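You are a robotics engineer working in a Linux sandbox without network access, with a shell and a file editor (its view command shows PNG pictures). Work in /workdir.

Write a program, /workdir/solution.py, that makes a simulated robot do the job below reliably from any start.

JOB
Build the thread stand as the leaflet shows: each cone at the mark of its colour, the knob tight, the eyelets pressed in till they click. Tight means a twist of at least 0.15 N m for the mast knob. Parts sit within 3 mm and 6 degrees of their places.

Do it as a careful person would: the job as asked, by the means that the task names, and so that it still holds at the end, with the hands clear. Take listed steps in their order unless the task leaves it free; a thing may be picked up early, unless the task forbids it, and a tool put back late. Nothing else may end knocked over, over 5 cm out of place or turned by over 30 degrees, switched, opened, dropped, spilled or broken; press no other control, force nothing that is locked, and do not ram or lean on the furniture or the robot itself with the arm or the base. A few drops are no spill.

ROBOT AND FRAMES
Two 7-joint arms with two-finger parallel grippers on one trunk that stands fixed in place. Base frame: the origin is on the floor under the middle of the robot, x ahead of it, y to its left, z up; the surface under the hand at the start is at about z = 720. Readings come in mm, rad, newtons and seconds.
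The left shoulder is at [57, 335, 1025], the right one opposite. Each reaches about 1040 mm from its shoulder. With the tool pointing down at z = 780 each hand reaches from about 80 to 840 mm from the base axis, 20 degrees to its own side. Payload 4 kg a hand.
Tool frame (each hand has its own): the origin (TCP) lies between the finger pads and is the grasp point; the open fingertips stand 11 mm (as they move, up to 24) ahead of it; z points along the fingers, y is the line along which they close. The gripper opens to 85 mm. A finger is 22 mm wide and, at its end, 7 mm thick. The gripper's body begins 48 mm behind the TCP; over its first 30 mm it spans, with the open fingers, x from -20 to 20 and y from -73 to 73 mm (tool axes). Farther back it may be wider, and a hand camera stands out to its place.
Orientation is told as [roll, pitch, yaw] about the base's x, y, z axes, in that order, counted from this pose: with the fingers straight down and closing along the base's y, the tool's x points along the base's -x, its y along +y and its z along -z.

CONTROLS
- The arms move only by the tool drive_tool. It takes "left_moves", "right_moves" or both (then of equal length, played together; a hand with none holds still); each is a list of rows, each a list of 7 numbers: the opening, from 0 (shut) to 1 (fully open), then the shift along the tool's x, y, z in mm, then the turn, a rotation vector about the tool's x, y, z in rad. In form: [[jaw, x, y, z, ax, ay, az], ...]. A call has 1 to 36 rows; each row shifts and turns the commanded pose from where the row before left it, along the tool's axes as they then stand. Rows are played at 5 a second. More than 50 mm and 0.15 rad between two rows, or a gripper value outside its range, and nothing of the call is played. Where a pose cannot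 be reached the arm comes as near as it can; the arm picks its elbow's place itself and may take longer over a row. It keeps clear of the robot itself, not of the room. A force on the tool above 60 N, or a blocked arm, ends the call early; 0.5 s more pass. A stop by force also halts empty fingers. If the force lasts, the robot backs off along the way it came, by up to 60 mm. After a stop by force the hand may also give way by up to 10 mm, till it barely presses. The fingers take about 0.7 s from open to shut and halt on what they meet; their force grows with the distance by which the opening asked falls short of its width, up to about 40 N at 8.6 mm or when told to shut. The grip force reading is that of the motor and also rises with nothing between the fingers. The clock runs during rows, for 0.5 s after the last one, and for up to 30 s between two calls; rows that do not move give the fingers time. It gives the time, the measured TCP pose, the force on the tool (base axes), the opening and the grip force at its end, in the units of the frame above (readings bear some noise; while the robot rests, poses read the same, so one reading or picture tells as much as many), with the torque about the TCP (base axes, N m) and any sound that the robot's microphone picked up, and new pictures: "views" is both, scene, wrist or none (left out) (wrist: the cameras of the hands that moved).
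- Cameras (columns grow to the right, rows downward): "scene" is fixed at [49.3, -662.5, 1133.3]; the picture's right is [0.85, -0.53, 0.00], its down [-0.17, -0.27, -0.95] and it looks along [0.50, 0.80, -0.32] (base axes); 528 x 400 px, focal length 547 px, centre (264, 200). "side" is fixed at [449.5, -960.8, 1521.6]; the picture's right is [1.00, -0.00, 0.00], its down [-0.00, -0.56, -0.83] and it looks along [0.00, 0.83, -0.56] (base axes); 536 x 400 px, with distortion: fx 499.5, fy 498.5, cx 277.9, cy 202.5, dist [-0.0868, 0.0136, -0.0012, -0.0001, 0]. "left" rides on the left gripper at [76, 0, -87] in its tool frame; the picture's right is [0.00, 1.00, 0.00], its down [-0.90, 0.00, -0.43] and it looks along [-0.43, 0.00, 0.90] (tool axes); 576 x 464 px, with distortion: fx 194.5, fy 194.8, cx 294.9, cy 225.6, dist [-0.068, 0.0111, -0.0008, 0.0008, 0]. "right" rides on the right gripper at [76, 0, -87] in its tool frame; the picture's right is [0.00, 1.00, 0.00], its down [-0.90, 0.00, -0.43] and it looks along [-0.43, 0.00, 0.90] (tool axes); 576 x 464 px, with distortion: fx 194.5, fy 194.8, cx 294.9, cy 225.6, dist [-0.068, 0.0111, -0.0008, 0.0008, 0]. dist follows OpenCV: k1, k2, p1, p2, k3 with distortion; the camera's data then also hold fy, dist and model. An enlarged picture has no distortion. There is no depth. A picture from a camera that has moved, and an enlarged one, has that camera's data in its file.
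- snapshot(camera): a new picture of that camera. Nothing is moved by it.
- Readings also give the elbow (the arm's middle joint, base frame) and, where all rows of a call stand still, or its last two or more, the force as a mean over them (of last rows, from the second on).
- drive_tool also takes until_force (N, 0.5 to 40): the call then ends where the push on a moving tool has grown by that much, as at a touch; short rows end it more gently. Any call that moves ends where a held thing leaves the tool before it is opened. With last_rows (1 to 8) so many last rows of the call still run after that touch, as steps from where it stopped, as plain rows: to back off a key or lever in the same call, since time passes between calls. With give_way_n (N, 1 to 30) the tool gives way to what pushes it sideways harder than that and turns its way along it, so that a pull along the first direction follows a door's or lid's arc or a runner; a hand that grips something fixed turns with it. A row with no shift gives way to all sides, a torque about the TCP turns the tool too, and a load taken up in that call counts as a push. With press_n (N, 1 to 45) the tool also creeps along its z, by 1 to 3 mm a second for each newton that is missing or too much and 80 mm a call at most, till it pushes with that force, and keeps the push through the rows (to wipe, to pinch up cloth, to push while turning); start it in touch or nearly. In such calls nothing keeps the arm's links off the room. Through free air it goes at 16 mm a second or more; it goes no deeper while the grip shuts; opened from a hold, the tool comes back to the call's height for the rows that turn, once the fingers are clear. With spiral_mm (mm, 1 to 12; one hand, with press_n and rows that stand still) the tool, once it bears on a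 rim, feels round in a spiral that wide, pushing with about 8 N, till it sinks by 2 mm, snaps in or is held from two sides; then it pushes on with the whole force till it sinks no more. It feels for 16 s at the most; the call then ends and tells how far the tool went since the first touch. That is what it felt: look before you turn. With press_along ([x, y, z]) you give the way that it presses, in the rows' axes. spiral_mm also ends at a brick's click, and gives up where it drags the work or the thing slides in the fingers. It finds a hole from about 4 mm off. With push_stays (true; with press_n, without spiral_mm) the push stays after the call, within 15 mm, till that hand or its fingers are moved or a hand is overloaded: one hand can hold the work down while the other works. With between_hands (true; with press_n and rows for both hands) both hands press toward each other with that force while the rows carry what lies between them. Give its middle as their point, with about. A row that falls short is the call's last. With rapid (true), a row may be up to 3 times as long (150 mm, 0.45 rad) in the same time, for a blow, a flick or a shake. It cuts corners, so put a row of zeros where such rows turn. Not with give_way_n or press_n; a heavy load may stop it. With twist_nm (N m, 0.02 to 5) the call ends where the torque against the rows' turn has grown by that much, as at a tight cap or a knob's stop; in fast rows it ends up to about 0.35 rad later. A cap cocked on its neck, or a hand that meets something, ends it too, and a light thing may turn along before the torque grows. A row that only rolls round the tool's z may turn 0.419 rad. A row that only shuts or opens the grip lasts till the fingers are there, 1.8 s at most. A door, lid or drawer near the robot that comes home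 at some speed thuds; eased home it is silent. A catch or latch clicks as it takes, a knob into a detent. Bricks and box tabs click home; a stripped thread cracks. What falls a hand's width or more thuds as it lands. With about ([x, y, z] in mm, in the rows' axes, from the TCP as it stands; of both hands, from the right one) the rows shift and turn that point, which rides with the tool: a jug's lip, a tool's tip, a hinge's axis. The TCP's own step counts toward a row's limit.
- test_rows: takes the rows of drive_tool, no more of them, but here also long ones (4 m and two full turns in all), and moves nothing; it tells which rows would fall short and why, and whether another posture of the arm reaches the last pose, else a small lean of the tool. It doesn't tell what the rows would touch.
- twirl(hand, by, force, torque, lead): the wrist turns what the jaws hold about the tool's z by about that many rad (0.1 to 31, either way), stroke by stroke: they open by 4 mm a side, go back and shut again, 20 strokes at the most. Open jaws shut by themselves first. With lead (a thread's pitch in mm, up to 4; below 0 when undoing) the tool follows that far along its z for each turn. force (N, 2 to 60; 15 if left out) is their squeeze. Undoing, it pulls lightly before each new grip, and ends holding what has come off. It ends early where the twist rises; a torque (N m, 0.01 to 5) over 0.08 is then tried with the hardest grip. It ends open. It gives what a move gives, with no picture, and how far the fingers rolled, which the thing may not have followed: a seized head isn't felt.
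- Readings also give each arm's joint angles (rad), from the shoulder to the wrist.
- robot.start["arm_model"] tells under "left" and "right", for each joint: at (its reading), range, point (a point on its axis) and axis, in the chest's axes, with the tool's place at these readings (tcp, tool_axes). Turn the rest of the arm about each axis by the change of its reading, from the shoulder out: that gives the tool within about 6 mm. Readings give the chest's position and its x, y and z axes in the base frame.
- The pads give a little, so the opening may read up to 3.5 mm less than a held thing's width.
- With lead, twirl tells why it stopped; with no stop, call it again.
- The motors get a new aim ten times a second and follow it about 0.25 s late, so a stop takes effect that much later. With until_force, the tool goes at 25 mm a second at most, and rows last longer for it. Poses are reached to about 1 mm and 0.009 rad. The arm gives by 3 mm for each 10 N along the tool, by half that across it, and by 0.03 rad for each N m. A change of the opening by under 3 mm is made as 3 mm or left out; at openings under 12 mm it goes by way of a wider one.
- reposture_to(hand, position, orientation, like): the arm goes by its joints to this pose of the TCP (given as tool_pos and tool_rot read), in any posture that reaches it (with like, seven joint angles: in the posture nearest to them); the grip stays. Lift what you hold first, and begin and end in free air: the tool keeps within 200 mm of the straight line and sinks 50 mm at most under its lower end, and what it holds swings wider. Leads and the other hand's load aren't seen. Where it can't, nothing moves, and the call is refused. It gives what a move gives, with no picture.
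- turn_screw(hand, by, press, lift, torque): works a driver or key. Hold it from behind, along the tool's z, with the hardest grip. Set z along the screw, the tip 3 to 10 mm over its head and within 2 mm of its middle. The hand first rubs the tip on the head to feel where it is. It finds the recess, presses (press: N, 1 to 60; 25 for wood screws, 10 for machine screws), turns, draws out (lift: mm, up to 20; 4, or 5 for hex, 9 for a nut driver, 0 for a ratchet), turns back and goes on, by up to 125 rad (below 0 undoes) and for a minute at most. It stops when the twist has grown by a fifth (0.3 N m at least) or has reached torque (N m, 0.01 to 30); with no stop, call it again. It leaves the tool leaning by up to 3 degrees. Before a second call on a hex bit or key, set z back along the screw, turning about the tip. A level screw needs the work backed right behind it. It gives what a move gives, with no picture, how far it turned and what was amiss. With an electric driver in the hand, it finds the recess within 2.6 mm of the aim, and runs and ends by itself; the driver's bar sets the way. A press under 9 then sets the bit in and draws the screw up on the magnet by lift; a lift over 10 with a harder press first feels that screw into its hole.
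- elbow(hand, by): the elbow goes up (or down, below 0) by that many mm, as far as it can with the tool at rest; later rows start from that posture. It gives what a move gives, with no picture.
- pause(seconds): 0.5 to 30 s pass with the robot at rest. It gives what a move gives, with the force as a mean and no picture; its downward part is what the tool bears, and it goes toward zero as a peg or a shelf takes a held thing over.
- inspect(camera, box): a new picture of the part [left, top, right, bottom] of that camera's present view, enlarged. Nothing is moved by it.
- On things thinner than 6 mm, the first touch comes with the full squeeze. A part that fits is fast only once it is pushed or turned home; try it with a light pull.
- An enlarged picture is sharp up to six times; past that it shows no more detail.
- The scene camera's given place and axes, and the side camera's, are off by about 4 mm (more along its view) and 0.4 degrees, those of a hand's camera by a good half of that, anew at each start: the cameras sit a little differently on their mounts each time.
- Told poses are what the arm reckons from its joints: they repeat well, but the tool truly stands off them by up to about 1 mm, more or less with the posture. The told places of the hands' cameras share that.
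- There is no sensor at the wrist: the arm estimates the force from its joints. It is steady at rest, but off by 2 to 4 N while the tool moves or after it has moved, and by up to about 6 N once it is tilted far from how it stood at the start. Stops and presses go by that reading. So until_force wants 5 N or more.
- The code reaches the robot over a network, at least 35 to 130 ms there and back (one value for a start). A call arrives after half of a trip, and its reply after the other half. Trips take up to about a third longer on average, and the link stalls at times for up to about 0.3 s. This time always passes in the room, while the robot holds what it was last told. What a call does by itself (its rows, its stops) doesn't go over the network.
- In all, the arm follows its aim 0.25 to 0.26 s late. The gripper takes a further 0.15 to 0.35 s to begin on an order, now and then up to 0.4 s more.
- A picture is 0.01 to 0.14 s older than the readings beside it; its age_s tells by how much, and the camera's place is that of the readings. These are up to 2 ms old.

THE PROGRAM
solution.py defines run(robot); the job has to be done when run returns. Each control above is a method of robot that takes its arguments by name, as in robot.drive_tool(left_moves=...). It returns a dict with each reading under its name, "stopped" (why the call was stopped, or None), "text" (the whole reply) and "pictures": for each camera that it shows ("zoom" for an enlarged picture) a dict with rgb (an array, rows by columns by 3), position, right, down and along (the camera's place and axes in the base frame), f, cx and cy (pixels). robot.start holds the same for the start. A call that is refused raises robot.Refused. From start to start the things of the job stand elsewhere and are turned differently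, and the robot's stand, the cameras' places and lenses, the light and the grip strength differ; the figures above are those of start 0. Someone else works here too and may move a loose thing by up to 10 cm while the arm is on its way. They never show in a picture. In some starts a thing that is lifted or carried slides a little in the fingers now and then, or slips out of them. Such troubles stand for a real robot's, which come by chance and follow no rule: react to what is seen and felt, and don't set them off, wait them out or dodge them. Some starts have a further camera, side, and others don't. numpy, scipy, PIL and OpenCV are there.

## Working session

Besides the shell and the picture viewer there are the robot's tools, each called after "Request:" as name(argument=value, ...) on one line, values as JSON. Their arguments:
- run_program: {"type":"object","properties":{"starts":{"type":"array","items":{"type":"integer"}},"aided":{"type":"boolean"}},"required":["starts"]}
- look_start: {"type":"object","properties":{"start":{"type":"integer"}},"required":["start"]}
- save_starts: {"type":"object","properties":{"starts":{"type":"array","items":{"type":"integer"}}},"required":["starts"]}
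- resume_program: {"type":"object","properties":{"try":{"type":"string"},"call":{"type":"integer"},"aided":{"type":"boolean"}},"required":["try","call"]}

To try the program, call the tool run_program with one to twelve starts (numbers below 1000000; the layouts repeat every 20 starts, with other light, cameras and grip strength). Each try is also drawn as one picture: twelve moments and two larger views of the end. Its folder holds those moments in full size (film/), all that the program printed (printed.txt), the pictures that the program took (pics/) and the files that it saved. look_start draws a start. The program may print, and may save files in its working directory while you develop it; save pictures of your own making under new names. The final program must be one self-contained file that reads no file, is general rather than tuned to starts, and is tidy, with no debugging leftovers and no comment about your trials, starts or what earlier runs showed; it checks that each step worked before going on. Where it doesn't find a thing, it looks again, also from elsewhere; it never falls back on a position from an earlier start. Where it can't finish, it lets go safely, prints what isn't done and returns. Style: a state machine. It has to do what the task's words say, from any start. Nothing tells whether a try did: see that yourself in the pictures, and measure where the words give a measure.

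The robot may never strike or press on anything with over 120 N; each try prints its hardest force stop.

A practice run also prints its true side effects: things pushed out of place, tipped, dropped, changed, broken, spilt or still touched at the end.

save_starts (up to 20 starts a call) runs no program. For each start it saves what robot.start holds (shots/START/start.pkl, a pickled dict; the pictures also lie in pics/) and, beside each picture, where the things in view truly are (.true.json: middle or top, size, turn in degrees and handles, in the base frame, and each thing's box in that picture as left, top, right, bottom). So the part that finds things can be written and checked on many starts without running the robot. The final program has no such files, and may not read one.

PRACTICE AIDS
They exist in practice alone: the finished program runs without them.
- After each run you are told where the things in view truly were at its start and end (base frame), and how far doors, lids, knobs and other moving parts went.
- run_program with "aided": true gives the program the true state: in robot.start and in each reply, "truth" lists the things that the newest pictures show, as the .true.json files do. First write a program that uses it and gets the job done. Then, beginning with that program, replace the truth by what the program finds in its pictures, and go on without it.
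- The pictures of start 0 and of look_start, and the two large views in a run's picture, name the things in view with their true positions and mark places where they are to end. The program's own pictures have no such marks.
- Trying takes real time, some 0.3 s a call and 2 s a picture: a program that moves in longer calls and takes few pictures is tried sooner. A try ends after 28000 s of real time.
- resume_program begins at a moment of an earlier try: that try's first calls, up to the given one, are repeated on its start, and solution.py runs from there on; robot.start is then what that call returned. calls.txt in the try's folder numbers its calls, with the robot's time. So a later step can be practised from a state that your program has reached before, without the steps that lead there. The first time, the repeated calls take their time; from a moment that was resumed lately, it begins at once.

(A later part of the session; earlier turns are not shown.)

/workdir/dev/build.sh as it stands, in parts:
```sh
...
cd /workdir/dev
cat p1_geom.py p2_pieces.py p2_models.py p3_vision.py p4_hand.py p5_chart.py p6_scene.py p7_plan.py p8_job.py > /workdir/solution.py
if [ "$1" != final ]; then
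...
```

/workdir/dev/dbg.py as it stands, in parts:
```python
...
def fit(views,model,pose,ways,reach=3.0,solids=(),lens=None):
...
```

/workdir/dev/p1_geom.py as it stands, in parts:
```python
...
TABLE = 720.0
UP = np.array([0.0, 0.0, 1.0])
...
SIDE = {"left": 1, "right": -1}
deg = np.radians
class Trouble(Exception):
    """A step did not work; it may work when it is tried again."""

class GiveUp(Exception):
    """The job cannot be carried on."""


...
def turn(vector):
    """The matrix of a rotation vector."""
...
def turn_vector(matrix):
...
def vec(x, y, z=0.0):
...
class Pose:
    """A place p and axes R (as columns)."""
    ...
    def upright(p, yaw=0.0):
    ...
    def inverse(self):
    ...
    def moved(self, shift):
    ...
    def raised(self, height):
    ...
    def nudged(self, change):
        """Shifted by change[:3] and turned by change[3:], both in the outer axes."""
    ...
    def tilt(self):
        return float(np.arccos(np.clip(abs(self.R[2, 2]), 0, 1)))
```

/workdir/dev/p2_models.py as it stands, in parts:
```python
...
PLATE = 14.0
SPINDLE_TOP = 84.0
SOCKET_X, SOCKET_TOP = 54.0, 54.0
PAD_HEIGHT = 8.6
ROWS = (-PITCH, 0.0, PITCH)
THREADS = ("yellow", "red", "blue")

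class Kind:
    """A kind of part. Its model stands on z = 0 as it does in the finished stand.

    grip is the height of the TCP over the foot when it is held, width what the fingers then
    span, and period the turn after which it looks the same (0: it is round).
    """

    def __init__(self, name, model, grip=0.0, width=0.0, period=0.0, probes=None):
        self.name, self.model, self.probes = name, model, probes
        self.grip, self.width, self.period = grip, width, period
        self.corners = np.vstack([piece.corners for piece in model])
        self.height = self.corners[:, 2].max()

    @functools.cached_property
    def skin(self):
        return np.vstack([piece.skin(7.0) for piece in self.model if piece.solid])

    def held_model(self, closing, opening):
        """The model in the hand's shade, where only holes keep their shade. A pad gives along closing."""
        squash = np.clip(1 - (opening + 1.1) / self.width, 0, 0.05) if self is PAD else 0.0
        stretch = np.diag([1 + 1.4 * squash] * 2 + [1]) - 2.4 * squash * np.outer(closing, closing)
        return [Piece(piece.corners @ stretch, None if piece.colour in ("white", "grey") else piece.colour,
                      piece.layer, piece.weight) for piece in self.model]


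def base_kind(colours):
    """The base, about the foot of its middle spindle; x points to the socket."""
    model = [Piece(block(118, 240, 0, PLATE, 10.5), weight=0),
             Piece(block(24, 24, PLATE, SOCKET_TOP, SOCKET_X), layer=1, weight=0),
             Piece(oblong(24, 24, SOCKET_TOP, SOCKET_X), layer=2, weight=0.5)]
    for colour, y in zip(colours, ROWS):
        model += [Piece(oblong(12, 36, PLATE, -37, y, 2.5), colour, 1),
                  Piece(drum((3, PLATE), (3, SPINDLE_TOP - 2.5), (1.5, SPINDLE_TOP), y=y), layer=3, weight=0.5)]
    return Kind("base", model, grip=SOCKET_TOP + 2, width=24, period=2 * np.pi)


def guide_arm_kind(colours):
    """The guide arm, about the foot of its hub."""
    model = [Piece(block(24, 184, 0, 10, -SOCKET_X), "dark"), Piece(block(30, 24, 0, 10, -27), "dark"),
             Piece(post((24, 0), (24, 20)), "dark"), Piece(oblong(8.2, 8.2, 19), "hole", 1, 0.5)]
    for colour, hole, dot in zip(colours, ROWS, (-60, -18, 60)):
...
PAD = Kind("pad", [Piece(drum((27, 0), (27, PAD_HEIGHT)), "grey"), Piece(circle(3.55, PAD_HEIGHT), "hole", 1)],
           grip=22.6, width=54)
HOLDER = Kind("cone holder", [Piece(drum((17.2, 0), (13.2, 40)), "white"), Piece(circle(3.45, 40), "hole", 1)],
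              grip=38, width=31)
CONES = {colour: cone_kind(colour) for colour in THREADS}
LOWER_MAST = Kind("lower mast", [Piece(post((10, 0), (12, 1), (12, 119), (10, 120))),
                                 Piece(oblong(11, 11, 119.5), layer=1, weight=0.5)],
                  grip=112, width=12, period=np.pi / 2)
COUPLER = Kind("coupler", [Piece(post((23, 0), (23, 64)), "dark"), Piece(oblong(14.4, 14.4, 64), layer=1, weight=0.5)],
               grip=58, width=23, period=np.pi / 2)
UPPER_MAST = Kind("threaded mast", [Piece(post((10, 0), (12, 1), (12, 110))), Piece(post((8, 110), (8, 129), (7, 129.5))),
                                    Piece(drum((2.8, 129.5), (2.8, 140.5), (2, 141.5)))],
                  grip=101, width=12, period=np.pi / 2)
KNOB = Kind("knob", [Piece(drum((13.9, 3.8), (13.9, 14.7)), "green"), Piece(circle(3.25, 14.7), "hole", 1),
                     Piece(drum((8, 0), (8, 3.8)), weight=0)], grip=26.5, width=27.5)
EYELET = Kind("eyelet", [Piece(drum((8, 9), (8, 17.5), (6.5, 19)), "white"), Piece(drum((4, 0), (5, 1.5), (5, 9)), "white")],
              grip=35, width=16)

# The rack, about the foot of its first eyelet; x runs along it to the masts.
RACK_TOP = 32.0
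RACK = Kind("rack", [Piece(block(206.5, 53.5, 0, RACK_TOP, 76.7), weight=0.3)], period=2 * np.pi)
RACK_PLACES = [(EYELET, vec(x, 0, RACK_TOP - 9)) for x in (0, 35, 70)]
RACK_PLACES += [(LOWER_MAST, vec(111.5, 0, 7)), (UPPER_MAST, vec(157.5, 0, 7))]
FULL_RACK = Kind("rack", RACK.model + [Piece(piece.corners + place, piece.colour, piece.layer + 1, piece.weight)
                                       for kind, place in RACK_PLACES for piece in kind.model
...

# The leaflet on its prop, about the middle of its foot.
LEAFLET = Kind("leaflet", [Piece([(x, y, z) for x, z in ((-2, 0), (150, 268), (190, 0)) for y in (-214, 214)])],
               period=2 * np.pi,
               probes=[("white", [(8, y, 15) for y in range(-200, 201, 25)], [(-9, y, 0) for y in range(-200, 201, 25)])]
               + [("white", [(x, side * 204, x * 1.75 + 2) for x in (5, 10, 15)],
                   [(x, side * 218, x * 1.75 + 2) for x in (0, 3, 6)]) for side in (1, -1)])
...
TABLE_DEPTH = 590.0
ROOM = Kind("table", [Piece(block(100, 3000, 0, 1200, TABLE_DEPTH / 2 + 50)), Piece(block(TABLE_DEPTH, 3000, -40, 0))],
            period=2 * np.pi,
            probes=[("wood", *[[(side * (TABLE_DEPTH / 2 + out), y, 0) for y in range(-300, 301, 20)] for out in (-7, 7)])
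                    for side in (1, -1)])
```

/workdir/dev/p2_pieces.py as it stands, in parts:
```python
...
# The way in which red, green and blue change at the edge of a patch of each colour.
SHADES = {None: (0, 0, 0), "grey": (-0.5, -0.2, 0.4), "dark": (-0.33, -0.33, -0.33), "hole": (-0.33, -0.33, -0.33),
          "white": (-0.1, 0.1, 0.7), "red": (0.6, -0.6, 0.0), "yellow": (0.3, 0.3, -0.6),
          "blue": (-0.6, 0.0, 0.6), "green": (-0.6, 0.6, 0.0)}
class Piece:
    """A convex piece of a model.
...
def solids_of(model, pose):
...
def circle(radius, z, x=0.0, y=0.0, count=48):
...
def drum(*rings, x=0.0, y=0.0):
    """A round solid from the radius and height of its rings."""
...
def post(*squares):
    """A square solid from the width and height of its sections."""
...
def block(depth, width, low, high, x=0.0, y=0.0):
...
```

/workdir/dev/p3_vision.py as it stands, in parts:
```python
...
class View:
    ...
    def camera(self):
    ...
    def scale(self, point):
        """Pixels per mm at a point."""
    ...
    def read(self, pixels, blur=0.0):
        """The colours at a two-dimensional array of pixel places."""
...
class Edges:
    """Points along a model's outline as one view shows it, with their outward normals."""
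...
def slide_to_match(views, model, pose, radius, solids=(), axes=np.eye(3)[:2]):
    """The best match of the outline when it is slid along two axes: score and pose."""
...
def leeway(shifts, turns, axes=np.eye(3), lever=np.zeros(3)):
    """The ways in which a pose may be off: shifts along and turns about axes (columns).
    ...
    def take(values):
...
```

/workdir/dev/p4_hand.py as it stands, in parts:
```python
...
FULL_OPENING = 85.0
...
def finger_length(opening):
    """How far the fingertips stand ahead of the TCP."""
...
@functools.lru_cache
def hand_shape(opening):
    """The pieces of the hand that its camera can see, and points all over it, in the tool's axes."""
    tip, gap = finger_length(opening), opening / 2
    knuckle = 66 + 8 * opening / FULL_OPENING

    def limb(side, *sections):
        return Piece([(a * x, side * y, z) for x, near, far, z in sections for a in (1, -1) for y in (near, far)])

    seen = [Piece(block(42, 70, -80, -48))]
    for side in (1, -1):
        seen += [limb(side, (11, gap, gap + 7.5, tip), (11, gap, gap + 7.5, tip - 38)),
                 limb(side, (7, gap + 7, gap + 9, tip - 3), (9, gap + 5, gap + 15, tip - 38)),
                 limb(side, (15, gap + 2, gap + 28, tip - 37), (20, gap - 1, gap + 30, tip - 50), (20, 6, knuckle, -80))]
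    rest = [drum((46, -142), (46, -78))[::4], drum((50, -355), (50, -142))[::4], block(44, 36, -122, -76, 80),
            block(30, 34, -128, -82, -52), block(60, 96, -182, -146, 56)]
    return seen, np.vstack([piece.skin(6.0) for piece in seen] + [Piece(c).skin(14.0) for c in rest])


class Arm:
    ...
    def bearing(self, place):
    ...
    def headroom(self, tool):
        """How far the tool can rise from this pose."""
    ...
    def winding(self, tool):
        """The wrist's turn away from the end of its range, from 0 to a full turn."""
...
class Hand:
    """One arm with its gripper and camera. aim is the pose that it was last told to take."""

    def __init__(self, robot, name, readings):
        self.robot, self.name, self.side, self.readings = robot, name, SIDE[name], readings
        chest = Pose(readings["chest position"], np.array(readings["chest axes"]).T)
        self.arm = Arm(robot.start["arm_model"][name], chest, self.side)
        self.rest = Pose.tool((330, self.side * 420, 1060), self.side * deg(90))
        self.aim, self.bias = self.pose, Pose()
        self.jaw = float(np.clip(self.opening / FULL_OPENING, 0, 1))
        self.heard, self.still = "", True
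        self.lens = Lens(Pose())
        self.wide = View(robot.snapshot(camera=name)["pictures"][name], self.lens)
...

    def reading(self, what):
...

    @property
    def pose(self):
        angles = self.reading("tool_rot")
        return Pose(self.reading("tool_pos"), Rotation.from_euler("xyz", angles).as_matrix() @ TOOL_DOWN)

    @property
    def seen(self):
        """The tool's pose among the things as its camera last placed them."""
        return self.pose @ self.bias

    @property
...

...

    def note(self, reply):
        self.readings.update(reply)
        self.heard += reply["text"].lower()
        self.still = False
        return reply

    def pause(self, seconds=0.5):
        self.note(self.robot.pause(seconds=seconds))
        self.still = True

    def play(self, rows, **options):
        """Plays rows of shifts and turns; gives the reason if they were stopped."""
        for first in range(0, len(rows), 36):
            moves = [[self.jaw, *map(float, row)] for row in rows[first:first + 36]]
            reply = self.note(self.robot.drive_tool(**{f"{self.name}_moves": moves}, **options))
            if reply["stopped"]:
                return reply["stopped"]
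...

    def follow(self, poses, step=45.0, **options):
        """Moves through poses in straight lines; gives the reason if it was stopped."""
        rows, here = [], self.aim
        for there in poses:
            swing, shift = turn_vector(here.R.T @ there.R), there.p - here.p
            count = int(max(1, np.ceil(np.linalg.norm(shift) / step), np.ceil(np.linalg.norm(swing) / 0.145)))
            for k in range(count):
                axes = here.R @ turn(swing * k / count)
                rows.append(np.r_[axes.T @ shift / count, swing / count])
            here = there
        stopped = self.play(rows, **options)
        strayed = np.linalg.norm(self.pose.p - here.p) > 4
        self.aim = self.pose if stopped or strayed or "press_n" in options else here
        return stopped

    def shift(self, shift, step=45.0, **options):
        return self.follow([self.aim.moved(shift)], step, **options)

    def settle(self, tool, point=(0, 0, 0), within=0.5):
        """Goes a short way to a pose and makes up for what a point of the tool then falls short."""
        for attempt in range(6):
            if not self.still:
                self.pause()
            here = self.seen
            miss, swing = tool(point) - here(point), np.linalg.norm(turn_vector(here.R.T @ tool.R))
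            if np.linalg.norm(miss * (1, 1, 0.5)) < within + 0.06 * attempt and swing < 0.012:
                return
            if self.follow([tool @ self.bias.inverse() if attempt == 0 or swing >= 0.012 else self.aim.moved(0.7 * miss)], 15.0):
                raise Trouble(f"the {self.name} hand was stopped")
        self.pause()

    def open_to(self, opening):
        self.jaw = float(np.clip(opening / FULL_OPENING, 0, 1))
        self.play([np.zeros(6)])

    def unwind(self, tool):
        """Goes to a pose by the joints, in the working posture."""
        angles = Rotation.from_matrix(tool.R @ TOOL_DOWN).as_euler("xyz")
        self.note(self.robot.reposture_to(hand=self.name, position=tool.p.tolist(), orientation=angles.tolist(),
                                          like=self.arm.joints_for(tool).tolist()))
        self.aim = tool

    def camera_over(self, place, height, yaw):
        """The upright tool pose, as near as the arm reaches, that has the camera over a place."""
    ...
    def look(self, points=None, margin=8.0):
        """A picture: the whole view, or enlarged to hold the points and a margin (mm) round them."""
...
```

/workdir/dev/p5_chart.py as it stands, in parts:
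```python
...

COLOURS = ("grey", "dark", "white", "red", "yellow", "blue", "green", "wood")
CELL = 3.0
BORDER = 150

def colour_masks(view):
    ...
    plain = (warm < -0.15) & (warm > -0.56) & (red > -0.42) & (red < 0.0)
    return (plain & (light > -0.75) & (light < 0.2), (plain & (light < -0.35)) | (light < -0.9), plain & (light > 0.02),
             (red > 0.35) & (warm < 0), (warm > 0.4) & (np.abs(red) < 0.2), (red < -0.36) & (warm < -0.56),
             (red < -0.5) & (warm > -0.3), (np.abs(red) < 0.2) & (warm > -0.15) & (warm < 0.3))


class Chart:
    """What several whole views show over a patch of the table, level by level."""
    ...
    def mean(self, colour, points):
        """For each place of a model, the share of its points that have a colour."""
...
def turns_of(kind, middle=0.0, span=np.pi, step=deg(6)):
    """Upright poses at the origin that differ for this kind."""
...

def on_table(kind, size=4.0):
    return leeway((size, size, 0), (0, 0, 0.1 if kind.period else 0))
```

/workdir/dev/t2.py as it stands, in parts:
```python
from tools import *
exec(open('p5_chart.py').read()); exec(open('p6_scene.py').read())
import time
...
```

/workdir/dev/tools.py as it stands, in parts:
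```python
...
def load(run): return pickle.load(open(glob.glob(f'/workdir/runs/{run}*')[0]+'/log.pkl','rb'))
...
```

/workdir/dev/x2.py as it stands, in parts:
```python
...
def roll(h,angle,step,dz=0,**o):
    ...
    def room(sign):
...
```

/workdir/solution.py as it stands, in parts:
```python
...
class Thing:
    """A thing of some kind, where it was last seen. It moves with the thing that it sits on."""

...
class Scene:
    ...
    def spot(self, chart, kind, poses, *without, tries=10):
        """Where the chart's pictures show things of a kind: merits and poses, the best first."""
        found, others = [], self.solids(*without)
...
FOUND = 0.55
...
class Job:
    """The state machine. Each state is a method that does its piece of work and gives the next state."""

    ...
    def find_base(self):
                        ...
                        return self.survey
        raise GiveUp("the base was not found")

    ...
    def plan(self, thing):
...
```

View /tmp/m.png

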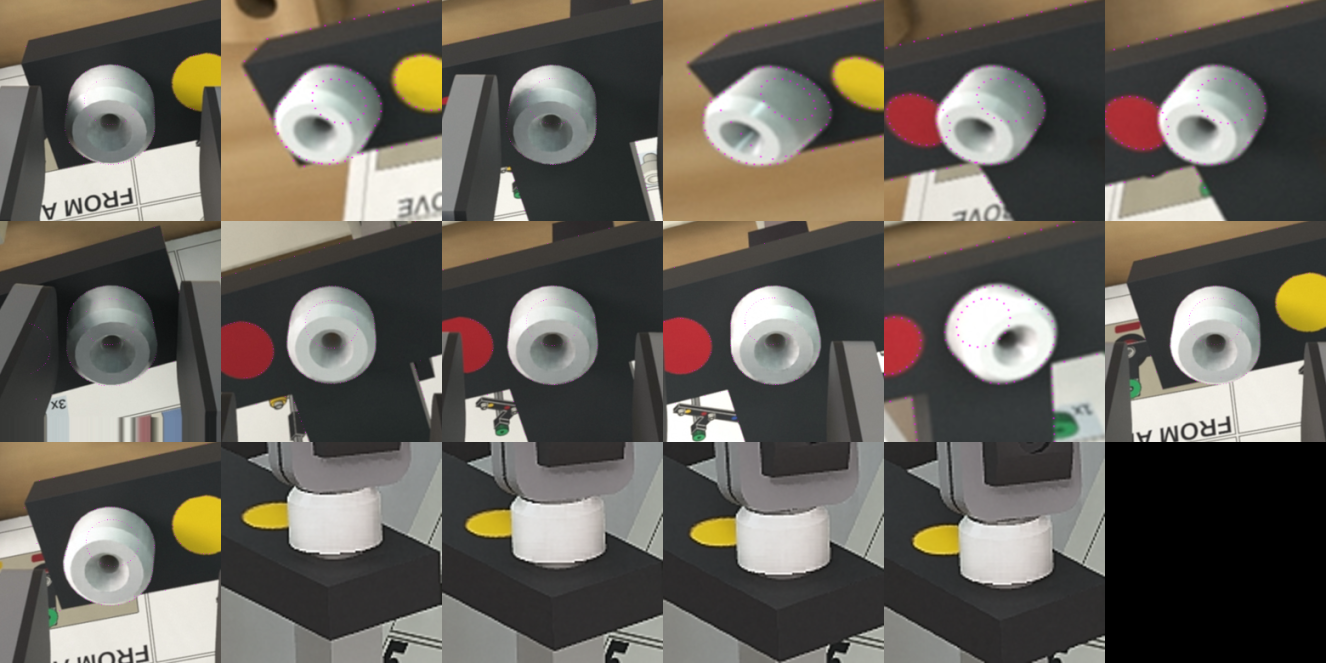

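```bash
cd /workdir/dev; mkdir -p old; cp p*.py dbg.py old/; python3 - <<'E'
def sub(f,*pairs):
    s=open(f).read()
    for a,b in pairs:
        assert a in s,(f,a)
        s=s.replace(a,b)
    open(f,'w').write(s)
def cut(f,a,b,new):
    s=open(f).read(); i=s.index(a); j=s.index(b,i) if b else len(s)
    open(f,'w').write(s[:i]+new+s[j:])

sub('p1_geom.py',('''class GiveUp(Exception):''','''class Dropped(Trouble):
    """The part has left the fingers."""


class GiveUp(Exception):'''),
('''    @property
    def yaw(self):''','''    def distance(self, other):
        """How far apart two poses are, a turn counting as it moves a point 100 mm away."""
        return float(np.linalg.norm(self.p - other.p) + 100 * np.linalg.norm(turn_vector(self.R.T @ other.R)))

    @property
    def yaw(self):'''),
('''        return float(np.arccos(np.clip(abs(self.R[2, 2]), 0, 1)))''','''        """How far the z axis is from pointing up."""
        return float(np.arccos(np.clip(self.R[2, 2], -1, 1)))'''))

sub('p2_pieces.py',('SHADES = {None: (0, 0, 0), "grey"','SHADES = {None: (0, 0, 0), "metal": (0, 0, 0), "grey"'),
 ('"dark": (-0.33, -0.33, -0.33), "hole": (-0.33, -0.33, -0.33),\n          "white"','"dark": (-0.33, -0.33, -0.33),\n          "hole": (-0.33, -0.33, -0.33), "white"'))

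cut('p2_models.py','class Kind:','    def held_model','''class Kind:
    """A kind of part. Its model stands on z = 0 as it does in the finished stand.

    grip is the height of the TCP over the foot when it is held, width what the fingers then
    span, and period the turn after which it looks the same (0: it is round). A reversible
    part has two ends that are alike.
    """

    def __init__(self, name, model, grip=0.0, width=0.0, period=0.0, reversible=False, probes=None):
        self.name, self.model, self.probes = name, model, probes
        self.grip, self.width, self.period, self.reversible = grip, width, period, reversible
        self.corners = np.vstack([piece.corners for piece in model])
        self.height = self.corners[:, 2].max()

    @functools.cached_property
    def skin(self):
        return np.vstack([piece.skin(7.0) for piece in self.model if piece.solid])

    @functools.cached_property
    def symmetries(self):
        """The poses, in its own axes, in which the part is the same."""
        spins = [Pose.upright((0, 0, 0), yaw) for yaw in np.arange(0, 2 * np.pi - 1e-6, self.period or deg(15))]
        flip = Pose(UP * self.height, turn((0, np.pi, 0)))
        return spins + [flip @ spin for spin in spins if self.reversible]

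    @functools.cached_property
    def rests(self):
        """The poses in which it can lie on a level surface at the origin, the upright one first."""
        solid = [piece.corners for piece in self.model if piece.solid]
        centre = np.average([c.mean(0) for c in solid], axis=0, weights=[ConvexHull(c).volume for c in solid])
        outline = self.corners[:, ::2].round(3)
        outline = outline[ConvexHull(outline).vertices]
        poses = [Pose()]
        for a, b in zip(outline, np.roll(outline, -1, 0)):
            length, angle = np.linalg.norm(b - a), np.arctan2(*(b - a)[::-1])
            if length > 6 and 1 < (centre[::2] - a) @ (b - a) / length < length - 1 and abs(angle) > 0.1:
                lying = Pose(R=turn((0, angle, 0)))
                poses.append(lying.moved(-vec(lying(centre)[0], 0, lying(self.corners)[:, 2].min())))
        return [pose for pose in poses if not (self.reversible and pose.tilt > 3)]

''')
sub('p2_models.py',
('grip=22.6, width=54)','grip=22.6, width=54, reversible=True)'),
('Piece(post((10, 0), (12, 1), (12, 119), (10, 120))),','Piece(post((10, 0), (12, 1), (12, 119), (10, 120)), "metal"),'),
('grip=112, width=12, period=np.pi / 2)','grip=112, width=12, period=np.pi / 2, reversible=True)'),
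('grip=58, width=23, period=np.pi / 2)','grip=58, width=23, period=np.pi / 2, reversible=True)'),
('''[Piece(post((10, 0), (12, 1), (12, 110))), Piece(post((8, 110), (8, 129), (7, 129.5))),
''','''[Piece(post((10, 0), (12, 1), (12, 110)), "metal"),
                                    Piece(post((8, 110), (8, 129), (7, 129.5))),
'''),
('''EYELET = Kind("eyelet", [Piece(drum((8, 9), (8, 17.5), (6.5, 19)), "white"), Piece(drum((4, 0), (5, 1.5), (5, 9)), "white")],
              grip=35, width=16)''','''EYELET = Kind("eyelet", [Piece(drum((8, 9), (8, 17.5), (6.5, 19)), "white"),
                         Piece(drum((4, 0), (5, 1.5), (5, 9)), "white")], grip=35.5, width=16)
THREAD_PITCH = 1.0
THREAD_START = 5.7'''),
('return Kind("base", model, grip=SOCKET_TOP + 2, width=24, period=2 * np.pi)','return Kind("base", model, period=2 * np.pi)'))
cut('p2_models.py','FULL_RACK = ','# The leaflet on','''

def rack_with(places):
    """The rack as it looks with parts in it."""
    parts = [Piece(piece.corners + place, piece.colour, piece.layer + 1, piece.weight)
             for kind, place in places for piece in kind.model if piece is not EYELET.model[1]]
    return Kind("rack", RACK.model + parts, period=2 * np.pi)


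''')

sub('p4_hand.py',
('''    """One arm with its gripper and camera. aim is the pose that it was last told to take."""''',
'''    """One arm with its gripper and camera.

    aim is the pose that it was last told to take, load the thing in its fingers, and hold
    that thing's pose in the tool's axes.
    """'''),
('''        self.heard, self.still = "", True
''','''        self.still = True
        self.load, self.hold, self.span = None, Pose(), 0.0
'''),
('''        self.heard += reply["text"].lower()
''',''),
('''    def note(self, reply):''','''    @property
    def torque(self):
        return np.array(self.reading("ft_torque"), float)

    @property
    def held(self):
        """The pose of the load."""
        return self.seen @ self.hold

    def note(self, reply):'''),
('''        self.note(self.robot.pause(seconds=seconds))
        self.still = True
''','''        self.note(self.robot.pause(seconds=seconds))
        self.still = True
        self.mind_load()

    def mind_load(self, stopped=None):
        if self.load and (self.opening < self.span - 6 or "left the tool" in (stopped or "")):
            self.load = None
            raise Dropped("the part left the fingers")
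'''))
cut('p4_hand.py','    def follow(self','    def unwind','''    def follow(self, poses, step=45.0, **options):
        """Moves through poses in straight lines; gives the reason if it was stopped."""
        rows, here = [], self.aim
        for there in poses:
            swing, shift = turn_vector(here.R.T @ there.R), there.p - here.p
            most = 0.41 if np.abs(swing[:2]).max() + np.abs(shift @ here.R)[:2].max() < 1e-6 else 0.145
            count = int(max(1, np.ceil(np.linalg.norm(shift) / step), np.ceil(np.linalg.norm(swing) / most)))
            for k in range(count):
                axes = here.R @ turn(swing * k / count)
                rows.append(np.r_[axes.T @ shift / count, swing / count].round(7))
            here = there
        stopped = self.play(rows, **options)
        self.aim = self.pose if stopped else here
        self.mind_load(stopped)
        return stopped

    def go(self, poses, step=45.0):
        """Moves through free air."""
        if self.follow(poses, step) or self.pose.distance(self.aim) > 10:
            self.aim = self.pose
            raise Trouble(f"the {self.name} hand did not get to its place")

    def shift(self, shift, step=45.0, **options):
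        return self.follow([self.aim.moved(shift)], step, **options)

    def rise(self, height):
        self.shift(UP * np.clip(self.arm.headroom(self.aim) + 3, 0, height), 10.0)

    def settle(self, tool, point=(0, 0, 0), within=0.5):
        """Goes a short way to a pose and makes up for what a point of the tool then falls short."""
        for attempt in range(5):
            if not self.still:
                self.pause()
            if self.pose.distance(self.aim) > 3.5:
                self.aim = self.pose
            here = self.seen
            miss, swing = tool(point) - here(point), np.linalg.norm(turn_vector(here.R.T @ tool.R))
            if np.linalg.norm(miss * (1, 1, 0.5)) < within + 0.08 * attempt and swing < 0.015:
                return
            afar = swing >= 0.015 or np.linalg.norm(miss) > 1.5
            self.go([self.aim @ here.inverse() @ tool if afar else self.aim.moved(0.7 * miss)], 15.0)
        self.pause()

    def open_to(self, opening):
        self.load = None
        self.jaw = float(np.clip(opening / FULL_OPENING, 0, 1))
        self.play([np.zeros(6)])

''')
sub('p4_hand.py',('''def hand_shape(opening):''','''def hand_shape(opening):'''))

sub('p5_chart.py',('COLOURS = ("grey", "dark", "white", "red"','COLOURS = ("metal", "grey", "dark", "white", "red"'),
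('''    return (plain & (light > -0.75) & (light < 0.2), (plain & (light < -0.35)) | (light < -0.9), plain & (light > 0.02),
             (red > 0.35) & (warm < 0), (warm > 0.4) & (np.abs(red) < 0.2), (red < -0.36) & (warm < -0.56),
             (red < -0.5) & (warm > -0.3), (np.abs(red) < 0.2) & (warm > -0.15) & (warm < 0.3))''',
'''    return (plain & (light > -0.75), plain & (light > -0.75) & (light < 0.2), (plain & (light < -0.35)) | (light < -0.9),
            plain & (light > 0.02), (red > 0.35) & (warm < 0), (warm > 0.4) & (np.abs(red) < 0.2),
            (red < -0.36) & (warm < -0.56), (red < -0.5) & (warm > -0.3),
            (np.abs(red) < 0.2) & (warm > -0.15) & (warm < 0.3))'''))
cut('p5_chart.py','def on_table',None,'''def lies_of(kind):
    """All poses at the origin in which a part can come to rest and that differ for its kind."""
    poses = turns_of(kind)
    for rest in kind.rests[1:]:
        if kind.period > np.pi or rest.R[2, 0] > -1e-3:
            span = 0.1 if rest.tilt > 3.1 and not kind.period else np.pi if kind.reversible else 2 * np.pi
            poses += [Pose.upright((0, 0, 0), yaw) @ rest for yaw in np.arange(0, span, deg(10))]
    return poses


def on_table(kind, pose, size=4.0):
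    """The ways in which a thing that rests on a level surface may be off."""
    spins = kind.period or abs(pose.R[2, 2]) < 0.95
    return leeway((size, size, 0), (0, 0, 0.1 if spins else 0), lever=pose.p - pose(kind.corners).mean(0))

''')
E
cat > p6_scene.py <<'E'

class Thing:
    """A thing of some kind, where it was last seen. It moves with the thing that it sits on."""

    def __init__(self, kind, pose, host=None):
        self.kind, self.host = kind, host
        self.pose = pose

    @property
    def pose(self):
        return self.host.pose @ self.seat if self.host else self.seat

    @pose.setter
    def pose(self, pose):
        self.seat = self.host.pose.inverse() @ pose if self.host else pose

    @property
    def points(self):
        return self.pose(self.kind.corners)

    def put(self, pose, host=None):
        self.host = host
        self.pose = pose

    def rides_on(self, other):
        return self.host is not None and (self.host is other or self.host.rides_on(other))

    def solids(self):
        return solids_of(self.kind.model, self.pose)


class Scene:
    """Everything that is known to stand on the table, and the places where parts have stood."""

    def __init__(self):
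        self.things, self.homes = [], []
        self.base = self.rack = self.room = None

    def add(self, kind, pose, host=None):
        self.things.append(Thing(kind, pose, host))
        return self.things[-1]

    def solids(self, *without):
        return [solid for thing in self.things if thing not in without for solid in thing.solids()]

    def obstacles(self, *without):
        return self.solids(*without) + (self.room.solids() if self.room else [])

    def has_room(self, kind, pose, others):
        """Whether a thing could be there: on the table or on another thing, and not inside one."""
        if self.room and abs(self.room.pose.inverse()(pose.p)[0]) > TABLE_DEPTH / 2:
            return False
        points = pose(kind.skin)
        low = points[points[:, 2] < points[:, 2].min() + 8]
        borne = low[:, 2].min() < TABLE + 2 or gap(others, low - UP * 4, 1.0) < 0
        return borne and gap(others, points, 1.0) > -5 and gap(others, low.mean(0, keepdims=True), 2.0) > 1

    def spot(self, chart, kind, poses, *without, tries=10):
        """Where the chart's pictures show things of a kind: merits and poses, the best first."""
        found, others = [], self.solids(*without)
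        for score, guess in chart.guesses(kind, poses, 200):
            if len(found) < tries and self.has_room(kind, guess, others):
                views = [view for view in chart.views if view.scale(guess.p) > 0.3]
                pose, support = match(views, kind, guess, 6 + kind.height / 8, others)
                found.append((float(np.sqrt(score * support)), pose))
        return sorted(found, key=lambda entry: -entry[0])

    def follow_up(self, chart, anchor):
        """Finds the base or the rack in a chart, with what it carries; tells whether it is there."""
        riders = [thing for thing in self.things if thing.rides_on(anchor)]
        kind = rack_with([(t.kind, t.seat.p) for t in riders]) if anchor is self.rack else anchor.kind
        found = self.spot(chart, kind, turns_of(kind, anchor.pose.yaw, deg(36)), anchor, *riders, tries=2)
        if not found or found[0][0] < FOUND:
            return False
        if anchor.pose.distance(found[0][1]) > 8:
            anchor.pose = found[0][1]
        return True

    def free_places(self, thing):
        """Places on the table with room for a part and the fingers round it, the nearest first."""
        others, reach = self.solids(thing), np.linalg.norm(thing.kind.corners[:, :2], axis=1).max()
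        area = np.vstack([circle(radius, 6, count=24) for radius in np.linspace(0, reach + 20, 5)])
        places = [place for place in self.homes if gap(others, area + place, 1.0) > 0]
        return sorted(places, key=lambda place: np.linalg.norm(place - thing.pose.p))[:8]


def match(views, kind, guess, radius, solids):
    """Fits a resting thing whose place is known within a radius, and its turn roughly."""
    yaws = (-4, 0, 4)
    if abs(guess.R[2, 2]) > 0.95:
        yaws = {0: [0], np.pi / 2: range(-45, 45, 15)}.get(kind.period, yaws)
    trials = [slide_to_match(views, kind.model, guess.nudged(np.r_[0, 0, 0, UP * deg(yaw)]), radius, solids)
              for yaw in yaws]
    best = max(trials, key=lambda trial: trial[0])[1]
    return fit(views, kind.model, best, on_table(kind, best), 4.0, solids)


def refit(views, kind, pose, ways, radius, solids):
    """Fits a thing where it should be; if the pictures do not bear that out, within a radius."""
    found = fit(views, kind.model, pose, ways, 4.0, solids)
    if found[1] < 0.7:
        slid = slide_to_match(views, kind.model, pose, radius, solids)[1]
        found = max(found, fit(views, kind.model, slid, ways, 4.0, solids), key=lambda entry: entry[1])
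    return found


def shown(view, kind, pose, solids):
    """The share of a thing's outline that a view should show."""
    return Edges(view, kind.model, pose, solids).share


def gap(solids, points, limit):
    low, high = points.min(0) - limit, points.max(0) + limit
    return min([limit] + [s.gap(points, limit) for s in solids if np.all(s.low < high) and np.all(s.high > low)])

E
sed -i 's/^BORDER = 150/BORDER = 150\nFOUND = 0.55/' p5_chart.py
cat > p7_plan.py <<'E'

# ---------------------------------------------------------------- grips and routes

CLEARANCE = 20.0
CRUISING_HEIGHT = 125.0
FINGER_ROOM = 13.0
STEEPEST = deg(62)


class Move:
    """How a part gets somewhere.

    grasp is the tool's pose in the part's axes, and seat the part's last pose in the axes of
    its host, or in the base frame if it is to rest on the table.
    """

    def __init__(self, hand, thing, grasp, seat, host=None, entry=0.0, gap=15.0):
        self.hand, self.thing, self.grasp = hand, thing, grasp
        self.seat, self.host, self.entry, self.gap = seat, host, entry, gap
        self.misses = 0
        self.gripped = self.seeming = None

    @property
    def target(self):
        return self.host.pose @ self.seat if self.host else self.seat

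    @property
    def axis(self):
        return self.target.R[:, 2] if self.host else UP

    def over(self, height):
        """The tool's pose that has the held part at a height over its seat."""
        return self.target.moved(self.axis * height) @ self.hand.hold.inverse()

    @property
    def height(self):
        """How high over its seat the held part is."""
        return float((self.hand.held.p - self.target.p) @ self.axis)


def grasp_from_above(kind, yaw, lean):
    """The tool's pose in the axes of an upright part, leaning about the line of closing."""
    pivot = finger_length(kind.width) - 6
    tips = Pose.tool((0, 0, kind.grip - pivot + 11 * abs(np.sin(lean))), yaw)
    return tips @ Pose(R=turn((0, lean, 0))) @ Pose((0, 0, -pivot))


def grasp_aslant(kind, yaw, lean, rests):
    """The grasp at a steep lean that covers most of the part and clears the table in two poses."""
    tip = finger_length(kind.width)
    band = np.linspace(kind.grip - tip, min(kind.height, kind.grip), 15)[:, None] * UP
    middle = Pose.tool(band.mean(0), yaw) @ Pose(R=turn((0, lean, 0)))
    best = (0.4, None)
    for depth, side in itertools.product(np.arange(-2.0, 13.0), np.arange(-8.0, 9.0, 2.0)):
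        tool = middle @ Pose((side, 0, depth - tip))
        ends = tool([(-11, 0, tip), (11, 0, tip)])
        if all(rest(ends)[:, 2].min() > rest(kind.corners)[:, 2].min() + 0.7 for rest in rests):
            x, _, z = tool.inverse()(band).T
            merit = np.mean((np.abs(x) < 10) & (z < tip - 1)) + 0.01 * (depth - abs(side))
            best = max(best, (merit, tool), key=lambda entry: entry[0])
    return best[1]


def clear_rise(kind, pose, tool):
    """How far the open hand has to rise from its grip to be over a part."""
    tip = finger_length(kind.width)
    return pose(kind.corners)[:, 2].max() - tool([(-11, 0, tip), (11, 0, tip)])[:, 2].min() + 5


def strain(hand, tool, rise, opening, solids):
    """How awkward it is to bring the open hand down to a pose from a height; inf if it cannot be done."""
    lean = np.pi - tool.tilt
    if lean > STEEPEST:
        return np.inf
    slack = min(hand.arm.slack(tool), hand.arm.slack(tool.raised(rise)))
    wind = np.degrees(np.pi - abs(np.pi - hand.arm.winding(tool)) - 1.3 * max(0, lean - deg(16)))
    if slack < 0 or wind < 14:
        return np.inf
    points = tool(hand_shape(round(opening))[1])
    low, high = points.min(0) - 14, points.max(0) + 14
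    gaps = np.array([14] + [s.gap(points, 14) for s in solids if np.all(s.low < high) and np.all(s.high > low)])
    if gaps.min() < -0.5:
        return np.inf
    across = max(0, -hand.side * tool.p[1] - 100)
    return (max(0, 30 - slack) ** 2 / 30 + max(0, 40 - wind) ** 2 / 15 + ((14 - gaps) ** 2).sum() / 2
            + across / 3 + 2 * np.degrees(lean))


def best_grip(hands, kind, grasps, starts, ends, rise, solids):
    """The easiest way to take a part from one of its starts to one of its ends.

    Gives the cost, the hand, the grasp and the numbers of the start and the end.
    """
    opening, best = kind.width + FINGER_ROOM, (np.inf, None, None, 0, 0)
    body, fingers = solids_of(kind.model, Pose()), hand_shape(round(opening))[1]
    for grasp in grasps:
        picks, puts = [start @ grasp for start in starts], [end @ grasp for end in ends]
        leaning = sum(2 * np.degrees(np.pi - max(tool.tilt for tool in tools)) for tools in (picks, puts))
        if leaning > best[0] or gap(body, grasp(fingers), 1.0) < 0:
            continue
        for hand in hands:
            first = np.array([strain(hand, tool, clear_rise(kind, start, tool) + 10, opening, solids)
                              for start, tool in zip(starts, picks)])
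            if first.min() >= best[0]:
                continue
            last = np.array([strain(hand, tool, max(rise, clear_rise(kind, end, tool)), opening, solids)
                             + 8 * (1 - np.cos(tool.yaw)) for end, tool in zip(ends, puts)])
            turning = np.subtract.outer(*[[hand.arm.winding(tool) for tool in tools] for tools in (picks, puts)])
            costs = first[:, None] + last + np.abs(turning)
            i, j = np.unravel_index(costs.argmin(), costs.shape)
            if costs[i, j] < best[0]:
                best = (costs[i, j], hand, grasp, i, j)
    return best


def route(hand, goal, solids):
    """Poses that lead from the hand's aim to a goal, up, across and down, clear of the solids."""
    arm, start = hand.arm, hand.aim
    points = hand_shape(round(hand.opening))[1]
    if hand.load:
        points = np.vstack([points, hand.hold(hand.load.kind.skin)])
    stride = 18.0 if hand.load else 28.0
    ends = [(pose.p[:2], gap(solids, pose(points), CLEARANCE)) for pose in (start, goal)]
    windings = [arm.winding(start), arm.winding(goal)]
    leans = [turn_vector(Pose.tool(p.p, p.yaw).R.T @ p.R) for p in (start, goal)]

    def pose_at(place, done):
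        yaw = arm.bearing(place) + hand.side * (windings[0] + done * (windings[1] - windings[0]))
        pose = Pose.tool(place, yaw) @ Pose(R=turn(leans[0] + done * (leans[1] - leans[0])))
        return pose.raised(min(arm.headroom(pose), 0))

    def path(level, inward):
        a, b = vec(*start.p[:2], level), vec(*goal.p[:2], level)
        bends = [a, b] if inward is None else [vec(min(p[0], max(a[0], b[0]) - inward), *p[1:]) for p in (a, b)]
        stops = [(start.p, 0), (a, 0), (bends[0], 0), (bends[1], 1), (b, 1), (goal.p, 1)]
        poses = []
        for (p, before), (q, after) in zip(stops, stops[1:]):
            swing = (after - before) * (abs(windings[1] - windings[0]) + np.linalg.norm(leans[1] - leans[0]))
            count = int(np.ceil(max(np.linalg.norm(q - p) / stride, swing / 0.1)))
            even = np.arange(1, count + 1) / max(count, 1)
            eased = even - 0.4 * np.sin(2 * np.pi * even) / (2 * np.pi)
            poses += [pose_at(p + (q - p) * t, before + (after - before) * t) for t in eased]
        return poses[:-1] + [goal]

    def clear(pose, widening):
        need = min([CLEARANCE] + [room + widening * np.linalg.norm(pose.p[:2] - end) for end, room in ends])
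        return arm.slack(pose) > -1 and gap(solids, pose(points), CLEARANCE) >= need - 1.5

    lowest = max(start.p[2], goal.p[2])
    if np.linalg.norm((goal.p - start.p)[:2]) > 120:
        lowest = max(lowest, TABLE + CRUISING_HEIGHT + start.p[2] - start(points)[:, 2].min())
    choices = sorted(itertools.product(range(0, 330, 30), (None, 100, 200, 300)), key=lambda c: c[0] + 0.8 * (c[1] or 0))
    for widening, (rise, inward) in itertools.product((0.25, 0.0), choices):
        poses = path(lowest + rise, inward)
        if all(clear(pose, widening) for pose in poses[:-1]):
            return poses
    raise Trouble(f"no clear way for the {hand.name} hand")
E
cat > p8_job.py <<'E'


# ---------------------------------------------------------------- the job

SEEN = 0.45
PLACE_TOLERANCE = 3.0
KNOB_TWIST = 0.3
EYELET_PUSHES = (24.0, 30.0, 36.0)
MOST_TROUBLES = 8


class Step:
    """One part of the leaflet: its kind, the step whose part it goes on, and its seat on that part.

    entry is the height over the seat at which it first meets its host, and gap how much
    higher it is held to be lined up. thing is the part once it is there.
    """

    def __init__(self, kind, host, seat, entry, gap=15.0):
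        self.kind, self.host, self.seat, self.entry, self.gap = kind, host, seat, entry, gap
        self.thing, self.done, self.troubles = None, False, 0

    @property
    def target(self):
        return self.host.thing.pose @ self.seat


def leaflet_steps(base, colours, guide_arm):
    footing = Step(base.kind, None, Pose(), 0)
    footing.thing = base
    on_pad = PLATE + PAD_HEIGHT
    steps = [Step(PAD, footing, Pose((0, y, PLATE)), SPINDLE_TOP - PLATE) for y in ROWS]
    steps += [Step(kind, footing, Pose((0, y, on_pad)), SPINDLE_TOP - on_pad)
              for kind, y in zip([HOLDER] * 3 + [CONES[colour] for colour in colours], ROWS * 2)]
    lower = Step(LOWER_MAST, footing, Pose((SOCKET_X, 0, PLATE)), SOCKET_TOP - PLATE, 25)
    coupler = Step(COUPLER, lower, Pose((0, 0, 89.5)), 30.5, 35)
    upper = Step(UPPER_MAST, coupler, Pose((0, 0, 34.3)), 29.7)
    arm = Step(guide_arm, upper, Pose((0, 0, 110)), 31.5, 12)
    # Until the knob is tight, the guide arm sags on the mast.
    knob = Step(KNOB, arm, Pose((0.3, 0, 20), turn((0, deg(1.5), 0))), 11.5, 12)
    return steps + [lower, coupler, upper, arm, knob] + [Step(EYELET, arm, Pose((-SOCKET_X, y, 0.8)), 9.2) for y in ROWS]


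class Job:
    """The state machine. Each state is a method that does its piece of work and gives the next state."""

    def __init__(self, robot):
        readings = dict(robot.start)
        self.robot = robot
        self.hands = [Hand(robot, name, readings) for name in SIDE]
        self.scene = Scene()
        self.uncalibrated, self.overview = list(self.hands), []
        self.colours, self.steps = THREADS, []
        self.step = self.move = self.missing = None
        self.mistaken = []
        self.troubles, self.reviews, self.verdict = 0, 0, None

    def run(self):
        state = self.wake
        while state:
            try:
                state = state()
            except (Trouble, self.robot.Refused) as trouble:
                state = self.after_trouble(trouble)
            except GiveUp as reason:
                state = self.give_up(reason)

    def after_trouble(self, trouble):
        tally = self.step or self
        tally.troubles += 1
        if self.verdict or tally.troubles > MOST_TROUBLES:
            return self.give_up(trouble)
        if isinstance(trouble, Dropped):
            self.move.thing.put(self.move.hand.held)
        return self.recover

    def give_up(self, reason):
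        """Puts down what is held and clears the hands; if that fails too, it only reports."""
        if self.verdict:
            return self.report
        self.verdict = str(reason)
        return self.recover

    # -- getting to know the table

    def wake(self):
        for hand in self.hands:
            here = hand.pose.p
            hand.follow([Pose.tool((*here[:2], max(here[2], 1040)), 0), Pose.tool(hand.rest.p, 0)])
            hand.unwind(hand.rest)
        return self.find_base

    def find_base(self):
        scene, views = self.scene, []
        scene.things.clear()
        for x, y in ((450, 60), (560, 120), (380, -60)):
            for hand in self.uncalibrated or self.hands:
                self.travel(hand, hand.camera_over(vec(x, hand.side * y), 1030, hand.side * deg(80)))
                views.append(hand.look())
                chart = Chart(views, (250, -350), (850, 350))
                for colours in itertools.permutations(THREADS):
                    kind = base_kind(colours)
                    for merit, pose in scene.spot(chart, kind, turns_of(kind, 0, deg(42)), tries=1):
                        if merit > FOUND:
                            self.colours, scene.base = colours, scene.add(kind, pose)
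                            return self.calibrate if self.uncalibrated else self.survey
        raise Trouble("the base was not found")

    def calibrate(self):
        """Finds how one hand's camera truly sits, from four views of the base."""
        hand, base, views, mounts = self.uncalibrated[0], self.scene.base, [], []
        for yaw, height in ((110, 980), (200, 880), (110, 850), (20, 880)):
            self.travel(hand, Pose.tool(base.pose((-35, 0, height - TABLE)), hand.side * deg(yaw)))
            views.append(hand.look(base.points))
            mounts.append((hand.pose.inverse() @ views[-1].told).p)
            if refit(views[-1:], base.kind, base.pose, on_table(base.kind, base.pose), 12, [])[1] < 0.3:
                raise Trouble("the base is not where it was")
        hand.lens.mount.p = (mounts[1] + mounts[3]) / 2
        pose, support = fit(views, base.kind.model, base.pose, on_table(base.kind, base.pose), 8.0, lens=hand.lens)
        if support < 0.55:
            hand.lens.error = Pose()
            raise Trouble("the views of the base do not agree")
        base.pose = pose
        self.uncalibrated.remove(hand)
        self.overview += self.look_round(hand)
        return self.calibrate if self.uncalibrated else self.survey

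    def survey(self):
        """Finds the table's edges, the leaflet, the rack and the loose parts."""
        scene = self.scene
        views, self.overview = self.overview or [v for hand in self.hands for v in self.look_round(hand)], []
        chart = self.table_chart(views)
        scene.room = Thing(ROOM, likeliest(chart.guesses(ROOM, turns_of(ROOM, 0, deg(6), deg(1)), 1), ROOM))
        scene.add(LEAFLET, likeliest(chart.guesses(LEAFLET, turns_of(LEAFLET, 0, deg(9), deg(1.5)), 1), LEAFLET))
        scene.rack = scene.add(RACK, likeliest(scene.spot(chart, rack_with(RACK_PLACES), turns_of(RACK), tries=4), RACK))
        for kind, place in RACK_PLACES:
            scene.add(kind, scene.rack.pose @ Pose(place), scene.rack)
        guide_arm = guide_arm_kind(self.colours)
        wanted = [guide_arm, *CONES.values(), PAD, PAD, PAD, HOLDER, HOLDER, HOLDER, KNOB, COUPLER]
        scene.homes = []
        for again in (False, True):
            if again and wanted:
                chart = self.table_chart([v for hand in self.hands for v in self.look_round(hand, 50.0)])
            for kind in dict.fromkeys(wanted):
                for merit, pose in scene.spot(chart, kind, turns_of(kind), tries=wanted.count(kind) + 3):
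                    if merit > FOUND and kind in wanted and scene.has_room(kind, pose, scene.solids()):
                        scene.homes.append(vec(*scene.add(kind, pose).points.mean(0)[:2], TABLE))
                        wanted.remove(kind)
        if wanted:
            raise Trouble(f"the {wanted[0].name} was not found")
        self.steps = leaflet_steps(scene.base, self.colours, guide_arm)
        return self.choose

    # -- fetching one part

    def choose(self):
        step = self.step = next((step for step in self.steps if not step.done), None)
        if step is None:
            return self.review
        kind, placed = step.kind, [s.thing for s in self.steps]
        things = [step.thing] if step.thing else [t for t in self.scene.things if t.kind is kind and t not in placed]
        for planner in (self.plan_to_seat, self.plan_to_table):
            cost, self.move, start = min(map(planner, things), key=lambda plan: plan[0])
            if cost < np.inf:
                self.move.thing.pose = start
                return self.approach
        self.move, self.missing = None, things[0]
        raise Trouble(f"the {kind.name} cannot be reached")

    def plan_to_seat(self, thing):
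        step, kind = self.step, thing.kind
        starts = [thing.pose @ same for same in kind.symmetries if (thing.pose @ same).tilt < deg(25)]
        seats = [step.seat @ same for same in kind.symmetries if same.tilt < 1]
        yaws = (0, np.pi) if kind.period > np.pi else (0,)
        grasps = [grasp_from_above(kind, yaw, deg(lean)) for lean in (0, -8, 8, -16, 16, -24, 24) for yaw in yaws]
        if not starts:
            return np.inf, None, None
        host = step.host.thing
        ends = [host.pose @ seat for seat in seats]
        cost, hand, grasp, i, j = best_grip(self.hands, kind, grasps, starts, ends, step.entry + step.gap,
                                            self.scene.obstacles(thing))
        if step.thing:
            i = int(np.argmin([start.distance(ends[j]) for start in starts]))
        return cost, Move(hand, thing, grasp, seats[j], host, step.entry, step.gap), starts[i]

    def plan_to_table(self, thing):
        """Stands a part up at a free place; one that is upside down is first laid on its side."""
        kind, best = thing.kind, (np.inf, None, None)
        if thing is self.step.thing:
            return best
        pose = thing.pose
        if not kind.period and 0.1 < pose.tilt < 3:
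            pose = pose @ Pose.upright((0, 0, 0), np.arctan2(pose.R[2, 1], pose.R[2, 0]))
        starts = [pose @ same for same in kind.symmetries if abs((pose @ same).R[2, 1]) < 0.25]
        rests = [rest for rest in kind.rests if rest.tilt < 0.1 or rest.tilt < min(s.tilt for s in starts or [pose]) - 1]
        places, solids = self.scene.free_places(thing), self.scene.obstacles(thing)
        for rest, side in itertools.product(rests, {round(start.R[2, 0], 1): start for start in starts}.values()):
            alike = [start for start in starts if np.linalg.norm(start.R[2] - side.R[2]) < 0.15]
            ends = [Pose.upright(place, yaw) @ rest for place in places for yaw in np.arange(0, 6.2, deg(30))]
            grasps = [grasp_aslant(kind, yaw, lean, (side, rest)) for yaw in (0, np.pi) for lean in deg(range(-165, 180, 15))
                      if all((p @ Pose.tool((0, 0, 0), yaw) @ Pose(R=turn((0, lean, 0)))).tilt > np.pi - STEEPEST
                             for p in (side, rest))]
            if ends:
                cost, hand, grasp, i, j = best_grip(self.hands, kind, filter(None, grasps), alike, ends, 15.0, solids)
                if cost < best[0]:
                    best = (cost, Move(hand, thing, grasp, ends[j]), alike[i])
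        return best

    def approach(self):
        move, scene = self.move, self.scene
        hand, thing, kind = move.hand, move.thing, move.thing.kind
        tool = thing.pose @ move.grasp
        rise = min(clear_rise(kind, thing.pose, tool) + 17, hand.arm.headroom(tool))
        hand.open_to(kind.width + FINGER_ROOM)
        self.travel(hand, tool.raised(rise))
        view = hand.look(thing.points, 14)
        pose, support = refit([view], kind, thing.pose, on_table(kind, thing.pose), 12, scene.solids(thing))
        if support < SEEN:
            self.mistaken.append(thing.pose)
            raise Trouble(f"the {kind.name} is not where it was")
        shift, thing.pose = np.linalg.norm(pose.p - thing.pose.p), pose
        self.missing = self.moved_neighbour(hand.look(), thing)
        if self.missing:
            return self.search
        if shift > 6:
            return self.choose
        return self.grip

    def moved_neighbour(self, view, thing):
        """A loose part near another that the view does not show at its place."""
        for other in self.scene.things:
            if other.host is None and other.kind.width and other is not thing and view.scale(other.pose.p) > 0.6:
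                solids = self.scene.solids(other)
                if np.linalg.norm(other.pose.p - thing.pose.p) < 220 and shown(view, other.kind, other.pose, solids) > 0.7:
                    ways = on_table(other.kind, other.pose, 2.0)
                    if fit([view], other.kind.model, other.pose, ways, 4.0, solids)[1] < 0.3:
                        return other
        return None

    def grip(self):
        move = self.move
        hand, thing, kind = move.hand, move.thing, move.thing.kind
        tool = thing.pose @ move.grasp
        way = [tool.raised(hand.seen.p[2] - tool.p[2]), tool.raised(3)]
        if hand.follow([pose @ hand.bias.inverse() for pose in way], 5.0, until_force=7):
            raise Trouble(f"the hand met something over the {kind.name}")
        hand.settle(tool, within=0.8)
        hand.open_to(kind.width - 12)
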